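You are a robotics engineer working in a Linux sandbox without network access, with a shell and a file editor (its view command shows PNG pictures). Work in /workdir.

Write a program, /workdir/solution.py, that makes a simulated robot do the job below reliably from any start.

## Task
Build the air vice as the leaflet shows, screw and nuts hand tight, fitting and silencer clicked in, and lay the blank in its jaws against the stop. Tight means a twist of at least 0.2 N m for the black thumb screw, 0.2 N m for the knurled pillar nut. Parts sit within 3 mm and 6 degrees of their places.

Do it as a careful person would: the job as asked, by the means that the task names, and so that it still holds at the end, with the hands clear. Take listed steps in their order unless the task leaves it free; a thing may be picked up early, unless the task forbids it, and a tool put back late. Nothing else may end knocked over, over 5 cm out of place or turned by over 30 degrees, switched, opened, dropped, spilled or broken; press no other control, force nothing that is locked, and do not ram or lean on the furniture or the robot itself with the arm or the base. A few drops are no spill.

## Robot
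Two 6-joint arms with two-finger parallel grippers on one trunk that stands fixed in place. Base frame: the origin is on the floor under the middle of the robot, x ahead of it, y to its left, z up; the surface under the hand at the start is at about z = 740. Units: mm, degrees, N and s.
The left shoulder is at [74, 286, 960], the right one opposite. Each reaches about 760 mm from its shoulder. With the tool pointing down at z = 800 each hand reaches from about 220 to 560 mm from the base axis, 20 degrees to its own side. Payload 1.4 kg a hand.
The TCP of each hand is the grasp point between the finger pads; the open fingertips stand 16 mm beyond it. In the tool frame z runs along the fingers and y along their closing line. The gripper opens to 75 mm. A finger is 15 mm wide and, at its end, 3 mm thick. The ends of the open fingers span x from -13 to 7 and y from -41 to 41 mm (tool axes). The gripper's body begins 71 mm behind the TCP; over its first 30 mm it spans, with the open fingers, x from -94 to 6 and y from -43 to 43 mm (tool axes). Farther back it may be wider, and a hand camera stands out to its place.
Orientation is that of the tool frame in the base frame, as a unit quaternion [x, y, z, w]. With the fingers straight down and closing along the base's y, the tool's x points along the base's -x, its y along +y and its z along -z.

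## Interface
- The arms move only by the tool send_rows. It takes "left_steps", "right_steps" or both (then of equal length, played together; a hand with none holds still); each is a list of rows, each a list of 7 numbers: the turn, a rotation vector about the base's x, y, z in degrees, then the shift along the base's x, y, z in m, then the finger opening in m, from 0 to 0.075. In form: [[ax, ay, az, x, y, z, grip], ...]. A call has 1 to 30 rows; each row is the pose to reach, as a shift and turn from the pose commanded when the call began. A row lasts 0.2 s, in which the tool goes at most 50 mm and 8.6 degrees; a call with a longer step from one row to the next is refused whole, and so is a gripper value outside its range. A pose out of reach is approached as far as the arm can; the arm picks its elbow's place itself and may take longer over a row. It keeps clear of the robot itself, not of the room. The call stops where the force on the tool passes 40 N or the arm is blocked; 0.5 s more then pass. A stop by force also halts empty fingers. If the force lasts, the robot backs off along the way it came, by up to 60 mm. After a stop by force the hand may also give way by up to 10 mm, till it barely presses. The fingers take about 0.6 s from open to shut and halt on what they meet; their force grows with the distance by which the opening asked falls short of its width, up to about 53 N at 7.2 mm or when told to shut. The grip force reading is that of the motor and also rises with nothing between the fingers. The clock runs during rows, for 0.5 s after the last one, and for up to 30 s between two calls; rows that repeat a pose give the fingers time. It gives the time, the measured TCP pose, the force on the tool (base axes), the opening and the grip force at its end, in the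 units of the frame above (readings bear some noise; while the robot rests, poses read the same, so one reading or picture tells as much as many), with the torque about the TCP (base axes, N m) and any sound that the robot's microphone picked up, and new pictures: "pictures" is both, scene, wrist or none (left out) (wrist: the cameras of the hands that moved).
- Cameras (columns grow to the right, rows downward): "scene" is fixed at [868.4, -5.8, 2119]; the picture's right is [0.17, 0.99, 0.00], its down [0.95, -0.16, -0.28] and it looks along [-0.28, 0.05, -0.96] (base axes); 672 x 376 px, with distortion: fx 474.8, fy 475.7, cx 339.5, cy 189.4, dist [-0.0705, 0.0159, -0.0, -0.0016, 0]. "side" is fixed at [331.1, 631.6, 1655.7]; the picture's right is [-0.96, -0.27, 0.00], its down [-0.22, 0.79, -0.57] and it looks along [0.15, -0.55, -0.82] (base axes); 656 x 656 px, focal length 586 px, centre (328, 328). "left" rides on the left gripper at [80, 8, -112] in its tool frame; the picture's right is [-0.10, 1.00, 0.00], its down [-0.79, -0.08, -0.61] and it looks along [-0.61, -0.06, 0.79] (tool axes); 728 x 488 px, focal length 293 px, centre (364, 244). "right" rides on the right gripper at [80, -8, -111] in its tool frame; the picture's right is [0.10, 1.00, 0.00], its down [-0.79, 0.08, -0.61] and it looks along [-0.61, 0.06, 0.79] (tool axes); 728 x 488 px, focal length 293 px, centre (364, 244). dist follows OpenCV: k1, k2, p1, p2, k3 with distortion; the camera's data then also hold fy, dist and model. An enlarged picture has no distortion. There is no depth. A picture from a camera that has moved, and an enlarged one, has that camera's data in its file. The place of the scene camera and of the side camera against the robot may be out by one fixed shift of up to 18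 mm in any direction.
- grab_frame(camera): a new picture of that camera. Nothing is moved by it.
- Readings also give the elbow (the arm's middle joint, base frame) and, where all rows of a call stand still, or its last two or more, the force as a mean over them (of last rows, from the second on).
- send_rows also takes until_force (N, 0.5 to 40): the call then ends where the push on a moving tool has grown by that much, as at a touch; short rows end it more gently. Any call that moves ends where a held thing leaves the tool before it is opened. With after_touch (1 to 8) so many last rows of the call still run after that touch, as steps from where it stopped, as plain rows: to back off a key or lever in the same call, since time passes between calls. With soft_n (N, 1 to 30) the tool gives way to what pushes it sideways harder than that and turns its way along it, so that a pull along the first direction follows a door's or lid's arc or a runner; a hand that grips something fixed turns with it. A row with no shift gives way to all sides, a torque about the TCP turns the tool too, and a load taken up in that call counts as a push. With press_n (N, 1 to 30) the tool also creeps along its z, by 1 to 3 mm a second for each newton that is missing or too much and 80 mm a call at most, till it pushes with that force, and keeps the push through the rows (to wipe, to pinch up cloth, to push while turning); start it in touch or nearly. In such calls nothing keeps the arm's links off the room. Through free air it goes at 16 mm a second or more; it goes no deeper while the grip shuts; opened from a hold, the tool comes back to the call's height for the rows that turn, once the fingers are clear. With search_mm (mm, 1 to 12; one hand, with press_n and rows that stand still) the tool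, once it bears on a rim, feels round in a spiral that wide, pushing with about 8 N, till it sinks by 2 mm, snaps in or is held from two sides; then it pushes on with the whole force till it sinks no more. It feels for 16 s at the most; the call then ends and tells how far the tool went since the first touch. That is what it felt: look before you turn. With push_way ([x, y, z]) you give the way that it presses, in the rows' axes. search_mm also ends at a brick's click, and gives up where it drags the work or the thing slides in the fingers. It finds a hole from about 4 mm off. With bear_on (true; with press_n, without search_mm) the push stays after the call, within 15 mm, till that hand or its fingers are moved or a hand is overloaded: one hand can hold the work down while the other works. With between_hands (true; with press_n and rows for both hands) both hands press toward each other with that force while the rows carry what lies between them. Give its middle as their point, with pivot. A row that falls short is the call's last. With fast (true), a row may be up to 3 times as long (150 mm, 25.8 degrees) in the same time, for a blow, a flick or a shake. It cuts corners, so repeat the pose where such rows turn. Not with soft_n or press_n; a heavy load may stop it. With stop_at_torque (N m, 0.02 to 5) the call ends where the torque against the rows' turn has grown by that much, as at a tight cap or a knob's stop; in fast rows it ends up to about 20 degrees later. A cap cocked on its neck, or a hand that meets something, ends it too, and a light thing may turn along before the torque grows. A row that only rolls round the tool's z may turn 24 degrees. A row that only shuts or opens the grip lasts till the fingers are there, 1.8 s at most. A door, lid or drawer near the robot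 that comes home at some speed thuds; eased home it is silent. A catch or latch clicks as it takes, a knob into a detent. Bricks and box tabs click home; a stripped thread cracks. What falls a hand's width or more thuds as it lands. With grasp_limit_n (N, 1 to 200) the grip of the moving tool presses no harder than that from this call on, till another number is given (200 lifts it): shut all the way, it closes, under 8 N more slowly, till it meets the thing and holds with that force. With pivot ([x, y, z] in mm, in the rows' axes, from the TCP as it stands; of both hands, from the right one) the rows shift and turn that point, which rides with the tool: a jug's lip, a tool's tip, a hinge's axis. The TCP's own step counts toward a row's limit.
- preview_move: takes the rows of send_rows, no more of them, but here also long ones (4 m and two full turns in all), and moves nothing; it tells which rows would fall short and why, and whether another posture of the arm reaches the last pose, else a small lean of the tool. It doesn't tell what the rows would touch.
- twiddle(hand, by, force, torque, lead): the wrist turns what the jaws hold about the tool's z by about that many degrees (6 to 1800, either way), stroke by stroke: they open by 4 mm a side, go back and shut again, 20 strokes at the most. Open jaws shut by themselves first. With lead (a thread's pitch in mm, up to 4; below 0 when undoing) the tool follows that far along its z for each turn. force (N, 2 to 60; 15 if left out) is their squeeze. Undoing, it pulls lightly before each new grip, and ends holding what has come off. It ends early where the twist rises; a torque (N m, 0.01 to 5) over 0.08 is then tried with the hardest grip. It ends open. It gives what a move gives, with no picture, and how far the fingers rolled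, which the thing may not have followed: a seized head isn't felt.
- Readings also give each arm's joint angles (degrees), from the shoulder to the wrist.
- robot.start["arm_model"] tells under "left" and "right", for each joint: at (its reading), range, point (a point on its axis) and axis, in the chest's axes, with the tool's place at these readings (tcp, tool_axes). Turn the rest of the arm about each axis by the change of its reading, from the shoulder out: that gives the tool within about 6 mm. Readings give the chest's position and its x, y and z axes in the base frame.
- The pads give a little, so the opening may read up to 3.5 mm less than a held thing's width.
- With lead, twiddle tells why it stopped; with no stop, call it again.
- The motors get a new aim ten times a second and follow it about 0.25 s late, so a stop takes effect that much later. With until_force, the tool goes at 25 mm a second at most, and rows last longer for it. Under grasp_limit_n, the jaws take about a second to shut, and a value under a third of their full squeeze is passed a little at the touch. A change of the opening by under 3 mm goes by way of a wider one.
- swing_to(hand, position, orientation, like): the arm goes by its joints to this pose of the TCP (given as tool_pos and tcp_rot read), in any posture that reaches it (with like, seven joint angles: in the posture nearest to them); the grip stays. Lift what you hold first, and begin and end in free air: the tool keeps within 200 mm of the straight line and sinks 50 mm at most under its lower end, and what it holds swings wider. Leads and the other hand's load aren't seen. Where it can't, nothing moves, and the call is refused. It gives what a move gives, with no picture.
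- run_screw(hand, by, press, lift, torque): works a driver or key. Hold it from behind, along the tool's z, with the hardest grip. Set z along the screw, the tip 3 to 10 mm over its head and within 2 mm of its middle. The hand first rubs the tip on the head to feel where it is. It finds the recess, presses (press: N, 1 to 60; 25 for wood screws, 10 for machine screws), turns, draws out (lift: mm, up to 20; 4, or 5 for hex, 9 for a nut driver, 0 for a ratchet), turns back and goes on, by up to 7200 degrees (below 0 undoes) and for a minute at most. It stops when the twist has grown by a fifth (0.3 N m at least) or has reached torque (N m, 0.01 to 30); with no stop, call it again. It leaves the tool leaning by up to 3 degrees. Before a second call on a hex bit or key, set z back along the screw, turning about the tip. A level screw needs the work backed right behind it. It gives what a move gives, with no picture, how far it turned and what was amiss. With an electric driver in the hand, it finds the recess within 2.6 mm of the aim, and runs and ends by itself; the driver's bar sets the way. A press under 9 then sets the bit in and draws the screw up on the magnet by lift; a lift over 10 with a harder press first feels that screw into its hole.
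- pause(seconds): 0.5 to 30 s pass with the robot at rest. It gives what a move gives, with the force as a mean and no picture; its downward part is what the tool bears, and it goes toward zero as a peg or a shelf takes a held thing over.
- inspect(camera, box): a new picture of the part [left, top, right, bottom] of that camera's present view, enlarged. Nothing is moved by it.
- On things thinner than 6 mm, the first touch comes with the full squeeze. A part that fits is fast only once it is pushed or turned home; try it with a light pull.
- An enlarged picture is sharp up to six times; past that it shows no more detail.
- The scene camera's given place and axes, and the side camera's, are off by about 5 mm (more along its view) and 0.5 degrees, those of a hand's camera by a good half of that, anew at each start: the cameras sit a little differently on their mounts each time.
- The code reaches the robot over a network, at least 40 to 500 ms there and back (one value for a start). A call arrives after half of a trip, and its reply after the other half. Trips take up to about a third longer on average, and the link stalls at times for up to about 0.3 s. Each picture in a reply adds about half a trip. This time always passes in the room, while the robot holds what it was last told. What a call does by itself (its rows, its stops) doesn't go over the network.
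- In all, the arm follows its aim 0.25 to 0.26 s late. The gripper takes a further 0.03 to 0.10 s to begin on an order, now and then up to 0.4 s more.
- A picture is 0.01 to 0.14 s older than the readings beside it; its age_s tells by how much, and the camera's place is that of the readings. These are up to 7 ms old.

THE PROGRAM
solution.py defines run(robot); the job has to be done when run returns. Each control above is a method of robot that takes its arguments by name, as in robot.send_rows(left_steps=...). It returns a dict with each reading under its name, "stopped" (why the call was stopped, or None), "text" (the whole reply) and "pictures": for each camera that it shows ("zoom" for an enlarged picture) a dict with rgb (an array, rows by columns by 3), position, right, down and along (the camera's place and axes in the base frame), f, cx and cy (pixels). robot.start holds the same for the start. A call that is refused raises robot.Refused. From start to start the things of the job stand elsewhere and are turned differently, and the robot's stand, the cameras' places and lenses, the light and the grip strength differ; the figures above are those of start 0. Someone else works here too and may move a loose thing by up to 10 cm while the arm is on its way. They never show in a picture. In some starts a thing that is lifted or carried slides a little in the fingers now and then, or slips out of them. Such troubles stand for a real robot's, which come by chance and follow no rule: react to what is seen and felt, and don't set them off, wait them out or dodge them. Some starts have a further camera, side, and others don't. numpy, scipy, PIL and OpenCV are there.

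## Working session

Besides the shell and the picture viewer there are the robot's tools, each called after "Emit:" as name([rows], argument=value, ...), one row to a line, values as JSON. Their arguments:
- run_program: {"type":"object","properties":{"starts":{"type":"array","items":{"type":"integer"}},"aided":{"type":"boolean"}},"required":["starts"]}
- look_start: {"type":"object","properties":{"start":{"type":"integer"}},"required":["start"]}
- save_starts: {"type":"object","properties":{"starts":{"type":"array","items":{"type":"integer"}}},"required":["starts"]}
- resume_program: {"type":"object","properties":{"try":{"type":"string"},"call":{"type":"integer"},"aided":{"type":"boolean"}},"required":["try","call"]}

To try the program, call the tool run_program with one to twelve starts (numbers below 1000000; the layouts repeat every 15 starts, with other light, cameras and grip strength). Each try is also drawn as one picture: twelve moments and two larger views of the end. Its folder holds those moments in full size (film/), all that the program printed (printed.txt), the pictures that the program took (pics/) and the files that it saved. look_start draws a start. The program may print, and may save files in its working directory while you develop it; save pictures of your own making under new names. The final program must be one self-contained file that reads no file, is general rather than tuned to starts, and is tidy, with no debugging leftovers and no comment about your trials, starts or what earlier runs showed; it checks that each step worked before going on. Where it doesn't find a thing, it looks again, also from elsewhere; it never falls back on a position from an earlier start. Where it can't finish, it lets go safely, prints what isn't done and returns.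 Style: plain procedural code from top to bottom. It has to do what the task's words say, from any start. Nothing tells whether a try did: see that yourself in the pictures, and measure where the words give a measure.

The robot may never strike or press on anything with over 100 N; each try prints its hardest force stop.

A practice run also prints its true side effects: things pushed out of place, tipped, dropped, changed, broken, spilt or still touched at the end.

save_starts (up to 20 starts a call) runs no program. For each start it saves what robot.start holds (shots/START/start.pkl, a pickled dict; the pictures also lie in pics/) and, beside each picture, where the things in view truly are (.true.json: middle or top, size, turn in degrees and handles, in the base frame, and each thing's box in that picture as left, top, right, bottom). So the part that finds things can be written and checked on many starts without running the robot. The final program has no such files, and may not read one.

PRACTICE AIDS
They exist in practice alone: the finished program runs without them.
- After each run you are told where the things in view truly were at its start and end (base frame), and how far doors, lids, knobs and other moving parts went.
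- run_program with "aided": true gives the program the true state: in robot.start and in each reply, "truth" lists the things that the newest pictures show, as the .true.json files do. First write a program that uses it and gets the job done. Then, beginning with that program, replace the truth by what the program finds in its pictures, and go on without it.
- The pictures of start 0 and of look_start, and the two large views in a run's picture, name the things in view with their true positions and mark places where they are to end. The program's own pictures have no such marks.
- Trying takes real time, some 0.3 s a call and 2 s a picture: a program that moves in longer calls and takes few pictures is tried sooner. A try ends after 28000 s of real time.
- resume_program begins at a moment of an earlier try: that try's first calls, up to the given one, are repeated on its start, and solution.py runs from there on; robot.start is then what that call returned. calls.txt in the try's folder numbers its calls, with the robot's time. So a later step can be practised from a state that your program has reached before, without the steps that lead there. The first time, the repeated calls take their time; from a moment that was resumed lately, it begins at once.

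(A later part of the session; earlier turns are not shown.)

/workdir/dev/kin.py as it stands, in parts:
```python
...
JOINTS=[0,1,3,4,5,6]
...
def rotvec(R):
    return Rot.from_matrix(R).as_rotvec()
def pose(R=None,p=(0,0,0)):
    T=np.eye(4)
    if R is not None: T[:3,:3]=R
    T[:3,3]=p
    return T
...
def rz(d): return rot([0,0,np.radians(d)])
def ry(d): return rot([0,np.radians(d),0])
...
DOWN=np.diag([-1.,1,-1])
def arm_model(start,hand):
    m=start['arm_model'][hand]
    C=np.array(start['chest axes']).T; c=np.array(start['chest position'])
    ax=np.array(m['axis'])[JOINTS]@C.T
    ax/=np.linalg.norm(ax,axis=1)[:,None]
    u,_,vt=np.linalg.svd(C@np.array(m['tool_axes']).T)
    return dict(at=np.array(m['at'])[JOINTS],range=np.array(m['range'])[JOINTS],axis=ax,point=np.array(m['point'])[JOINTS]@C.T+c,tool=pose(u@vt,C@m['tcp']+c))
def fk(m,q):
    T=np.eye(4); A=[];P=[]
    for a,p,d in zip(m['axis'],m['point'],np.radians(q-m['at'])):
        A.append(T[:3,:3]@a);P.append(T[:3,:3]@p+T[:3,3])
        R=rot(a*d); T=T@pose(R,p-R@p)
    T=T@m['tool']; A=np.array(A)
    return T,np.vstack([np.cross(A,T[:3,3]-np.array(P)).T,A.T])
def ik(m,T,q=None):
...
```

View /workdir/v/a.png

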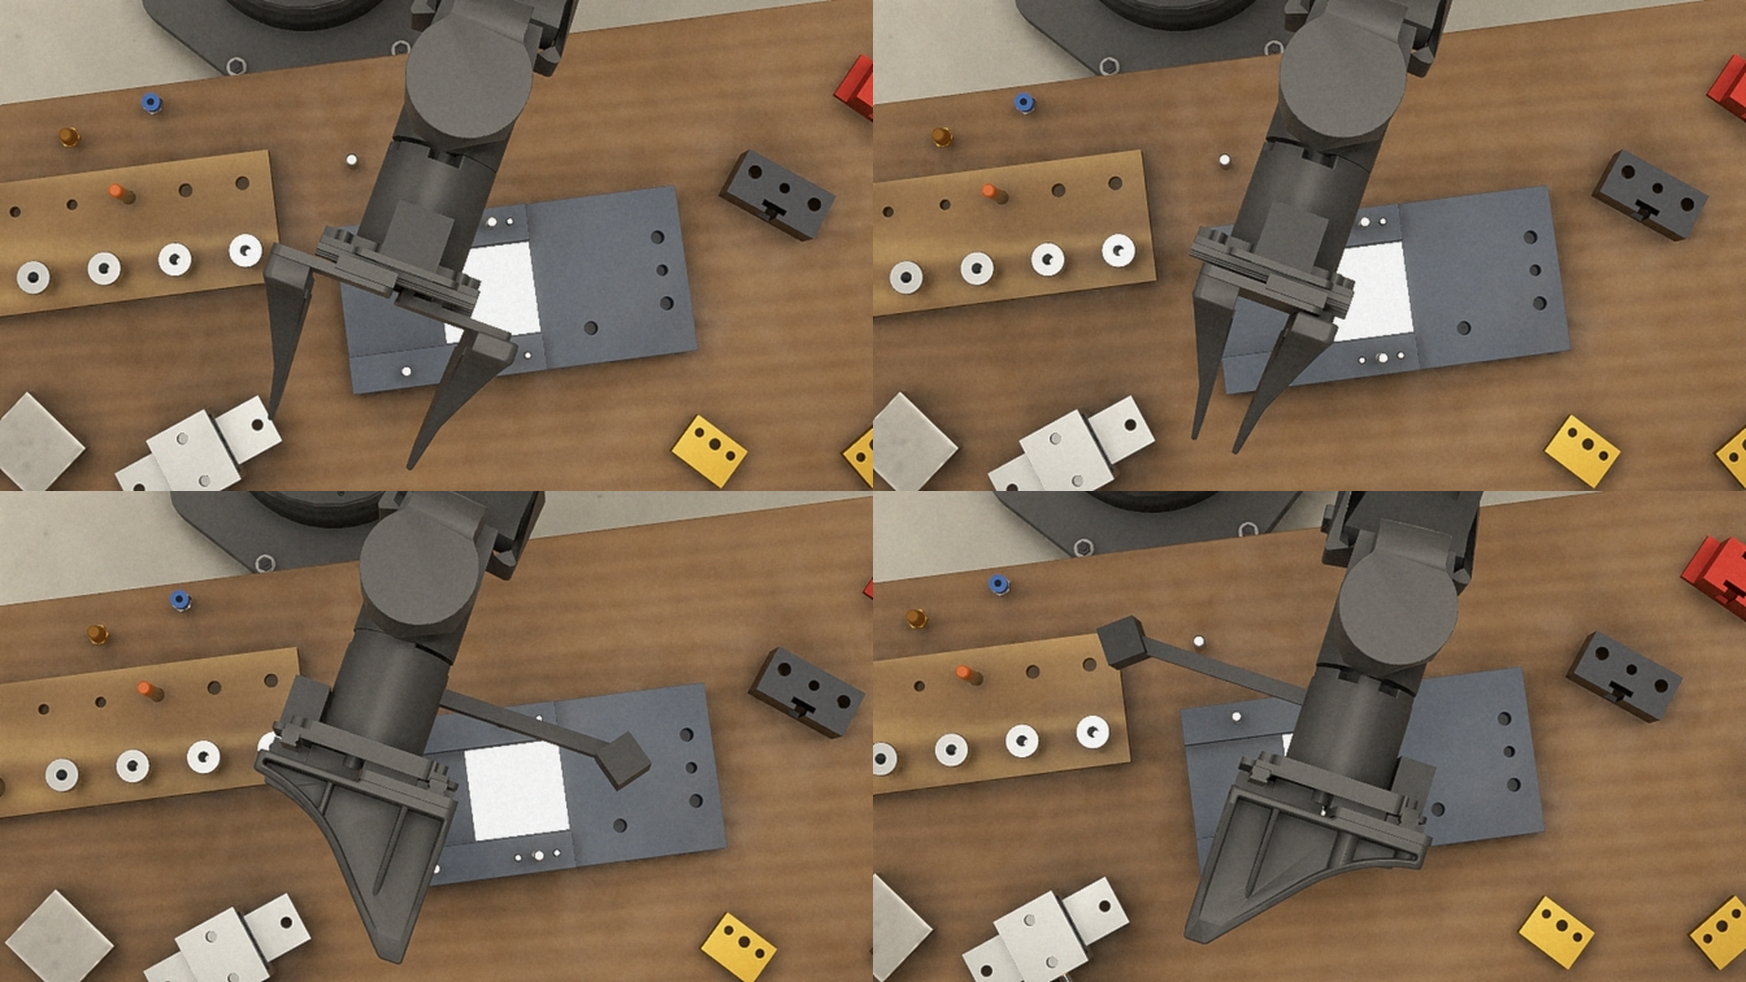

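```bash
cd /workdir
cat > dev/exp.py <<'E'
import numpy as np, pickle
from kin import *
def joints(m,r,h):
    q0=np.array(r[h+'_joint angles'])[JOINTS]
    F,J=fk(m,q0)
    e=np.r_[np.array(r[h+'_tool_pos'])-F[:3,3],rotvec(Rot.from_quat(r[h+'_tcp_rot']).as_matrix()@F[:3,:3].T)]
    W=np.r_[[1/.05]*3,[1/.0008]*3]
    A=np.vstack([J*W[:,None],np.eye(6)/.0006])
    return q0+np.degrees(np.linalg.lstsq(A,np.r_[e*W,np.zeros(6)],rcond=None)[0]),e
Q=lambda R:list(Rot.from_matrix(R).as_quat())
E
cat > solution.py <<'E'
import numpy as np, time, os, sys, pickle
sys.path.insert(0,'/workdir/dev')
from exp import *
def run(robot):
    h='left'; m=arm_model(robot.start,h); D=[]
    T0=pose(rz(-10)@ry(-25)@DOWN,[490,150,880]); q0=ik(m,T0); print(q0)
    S={'cmd':T0,'q':q0}
    def show(tag,r):
        q,e=joints(m,r,h); D.append((tag,r['time_s'],S['q']-q0,q-q0,e,r['left_tool_pos'],r.get('left_mean force',r['left_force']),r['left_moment'],r['stopped'],fk(m,q)[1]))
    def send(ds,**k):
        C=S['cmd']; Ts=[fk(m,q0+d)[0] for d in ds]
        r=robot.send_rows(left_steps=[list(np.degrees(rotvec(T[:3,:3]@C[:3,:3].T)))+list((T[:3,3]-C[:3,3])/1000)+[.075] for T in Ts],**k)
        S['cmd']=Ts[-1]; S['q']=q0+ds[-1]; return r
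    show('swing',robot.swing_to(hand=h,position=list(T0[:3,3]),orientation=Q(T0[:3,:3])))
    sg=np.array([1,1,-1,1,1,1.])
    for d in list(np.arange(0,4,.2))+list(np.arange(4,-3,-.2))+list(np.arange(-3,2.1,.2)): show('ramp',send([sg*d]))
    A=np.array([.6,2.2,1.8,1.2,.9,.8])*sg
    rng=np.random.default_rng(0)
    for name,pat in (('d1',[(-1)**i*(2.2-2*i/27) for i in range(28)]+[0]),('d2',[(-1)**(i//2)*(1.5-1.2*i/27) for i in range(28)]+[0]),('app',[-1,-2,-3,-3,-3,-2.5,-2,-1.5,-1,-.5,0,0,0])):
        for k in range(8):
            c=rng.uniform(-1,1,6)*.7
            show(name,send([c+A*p for p in pat],fast=True))
    pickle.dump(D,open('D.pkl','wb'))
E
cat > dev/plot.py <<'E'
import numpy as np, cv2
def plot(series,w=420,h=320,title='',lines=True):
    im=np.full((h,w,3),255,np.uint8); a=np.vstack([np.c_[x,y] for x,y in series]); lo=a.min(0); hi=a.max(0); pad=(hi-lo)*.05+1e-9; lo-=pad; hi+=pad
    f=lambda x,y:(int(40+(x-lo[0])/(hi[0]-lo[0])*(w-45)),int(h-20-(y-lo[1])/(hi[1]-lo[1])*(h-25)))
    for k in (0,1):
        st=10**np.floor(np.log10((hi[k]-lo[k])/2.5)); st*=[1,2,5,10][int(np.searchsorted([8,16,40],(hi[k]-lo[k])/st))]
        for v in np.arange(np.ceil(lo[k]/st),hi[k]/st)*st:
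            p,q=(f(v,lo[1]),f(v,hi[1])) if k==0 else (f(lo[0],v),f(hi[0],v))
            cv2.line(im,p,q,(225,225,225)); cv2.putText(im,'%g'%round(v,6),(p[0]-10,h-5) if k==0 else (0,p[1]+4),0,.35,(0,0,0))
    for (x,y),c in zip(series,[(200,0,0),(0,0,220),(0,150,0),(150,0,150),(0,140,200),(0,0,0)]*9):
        P=[f(*p) for p in zip(x,y)]
        for p in P: cv2.circle(im,p,2,c,-1)
        if lines: cv2.polylines(im,[np.array(P)],False,c)
    cv2.putText(im,title,(50,18),0,.5,(0,0,0)); return im
def save(ims,cols,name='/workdir/v/a.png'):
    ims=ims+[ims[0]*0+255]*(-len(ims)%cols)
    cv2.imwrite(name,np.vstack([np.hstack(ims[i:i+cols]) for i in range(0,len(ims),cols)]))
E
```

```text
(no output)
```

Emit:
run_program(starts=[9], aided=true)

```text
start 9: the program ran to its end; ended at 223 s after 106 calls; force stops 0; side effects: none; picture: runs/010_start9/film.png
truly, at the start (base frame, mm): short dowel pin middle [528.0, -300.0, 755.0], turned -70.0 degrees; short dowel pin middle [419.0, 36.0, 755.0], turned 34.0 degrees; fixed jaw middle [488.0, 364.0, 756.0], turned -36.0 degrees; sliding jaw middle [422.0, 466.0, 756.0], turned 138.0 degrees; keeper strip middle [680.0, 285.0, 745.0], turned 46.0 degrees; stepped soft jaw middle [575.0, 486.0, 760.0], turned -52.0 degrees; keeper strip middle [697.0, 418.0, 745.0], turned 123.0 degrees; stepped soft jaw middle [505.0, 553.0, 760.0], turned -162.0 degrees; air cylinder middle [656.0, -102.0, 761.0], turned -159.0 degrees; rod guard middle [439.0, -393.0, 758.0], turned 116.0 degrees; orange tipped stop pin middle [425.0, -142.0, 777.0], turned -90.0 degrees; trial blank middle [608.0, -238.0, 750.0], turned 39.0 degrees; black thumb screw middle [421.0, -307.0, 773.0], turned -23.0 degrees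; knurled pillar nut middle [481.0, -52.0, 774.0], turned -90.0 degrees; knurled pillar nut middle [481.0, -106.0, 774.0], turned -90.0 degrees; knurled pillar nut middle [481.0, -160.0, 774.0], turned -90.0 degrees
truly, at the end (base frame, mm): short dowel pin middle [528.0, -300.0, 755.0], turned -70.0 degrees; short dowel pin middle [419.0, 36.0, 755.0], turned 34.0 degrees; fixed jaw middle [488.0, 364.0, 756.0], turned -36.0 degrees; sliding jaw middle [422.0, 466.0, 756.0], turned 138.0 degrees; keeper strip middle [680.0, 285.0, 745.0], turned 46.0 degrees; stepped soft jaw middle [575.0, 486.0, 760.0], turned -52.0 degrees; keeper strip middle [697.0, 418.0, 745.0], turned 123.0 degrees; stepped soft jaw middle [505.0, 553.0, 760.0], turned -162.0 degrees; air cylinder middle [656.0, -102.0, 761.0], turned -159.0 degrees; rod guard middle [439.0, -393.0, 758.0], turned 116.0 degrees; orange tipped stop pin middle [425.0, -142.0, 777.0], turned -90.0 degrees; trial blank middle [608.0, -238.0, 750.0], turned 39.0 degrees; black thumb screw middle [421.0, -307.0, 773.0], turned -23.0 degrees; knurled pillar nut middle [481.0, -52.0, 774.0], turned -90.0 degrees; knurled pillar nut middle [481.0, -106.0, 774.0], turned -90.0 degrees; knurled pillar nut middle [481.0, -160.0, 774.0], turned -90.0 degrees
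[19.89169604 30.17457381 90.10468817 35.05607543 94.16177341  8.98633276]
```

```bash
cd /workdir/dev; python3 -c "
import pickle
from plot import *
np.set_printoptions(precision=2,suppress=True,linewidth=200,floatmode='fixed')
D=pickle.load(open('../runs/010_start9/D.pkl','rb'))
R=[d for d in D if d[0]=='ramp']; c=np.array([d[2] for d in R]); q=np.array([d[3] for d in R])
save([plot([(c[:,j],q[:,j]-c[:,j])],title='J%d q-qc vs qc'%(j+1)) for j in range(6)],3)
print(np.array([d[4] for d in D]).mean(0),np.array([d[4] for d in D]).std(0),{d[8] for d in D})
for n in ('d1','d2','app'):
    R=[d for d in D if d[0]==n]; e=np.array([d[3]-d[2] for d in R]); print(n,e.mean(0),e.std(0),(np.radians(e)@R[0][9][:3].T).std(0),np.diff([d[1] for d in R]).mean())
    print(e.T)
"
```

```text
[-0.03 -0.03 -0.05 -0.00  0.00  0.00] [0.22 0.26 0.29 0.00 0.00 0.00] {None}
d1 [ 0.11  0.28  0.29 -0.20  0.06 -0.06] [0.09 0.19 0.16 0.05 0.05 0.07] [0.46 0.78 1.44] 6.671428571428572
[[ 0.11 -0.06  0.10  0.26  0.10  0.12  0.19  0.02]
 [ 0.74  0.14  0.16  0.15  0.32  0.36  0.17  0.24]
 [ 0.14  0.36  0.27  0.10  0.21  0.35  0.27  0.64]
 [-0.17 -0.25 -0.19 -0.14 -0.13 -0.23 -0.18 -0.31]
 [ 0.07 -0.03  0.06  0.12  0.07  0.02  0.03  0.11]
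 [ 0.04 -0.11 -0.06 -0.01 -0.18 -0.10 -0.09  0.02]]
d2 [ 0.06  0.23  0.22 -0.02 -0.02  0.01] [0.07 0.17 0.21 0.14 0.06 0.07] [0.80 0.78 1.66] 6.6714285714285735
[[ 0.09  0.07  0.06  0.12  0.17 -0.03  0.07 -0.07]
 [ 0.24  0.13  0.12  0.07  0.28  0.21  0.12  0.65]
 [ 0.17  0.28 -0.04  0.06  0.16  0.71  0.27  0.12]
 [-0.10 -0.08  0.04 -0.01 -0.06 -0.30  0.11  0.22]
 [ 0.06  0.08 -0.09 -0.02 -0.03 -0.10 -0.02 -0.03]
 [ 0.01  0.06 -0.07  0.12 -0.05 -0.08  0.09 -0.03]]
app [-0.45 -1.11  1.12 -0.90 -0.75 -0.56] [0.12 0.15 0.26 0.22 0.05 0.07] [0.50 0.93 1.05] 3.471428571428569
[[-0.43 -0.62 -0.35 -0.57 -0.60 -0.42 -0.34 -0.28]
 [-1.23 -1.25 -1.16 -1.34 -0.86 -1.08 -0.96 -1.05]
 [ 1.09  1.61  1.26  1.09  1.03  1.06  0.62  1.24]
 [-0.69 -1.32 -0.96 -0.73 -0.94 -0.84 -0.58 -1.11]
 [-0.71 -0.74 -0.68 -0.82 -0.81 -0.75 -0.70 -0.75]
 [-0.43 -0.61 -0.51 -0.50 -0.64 -0.65 -0.56 -0.57]]
```

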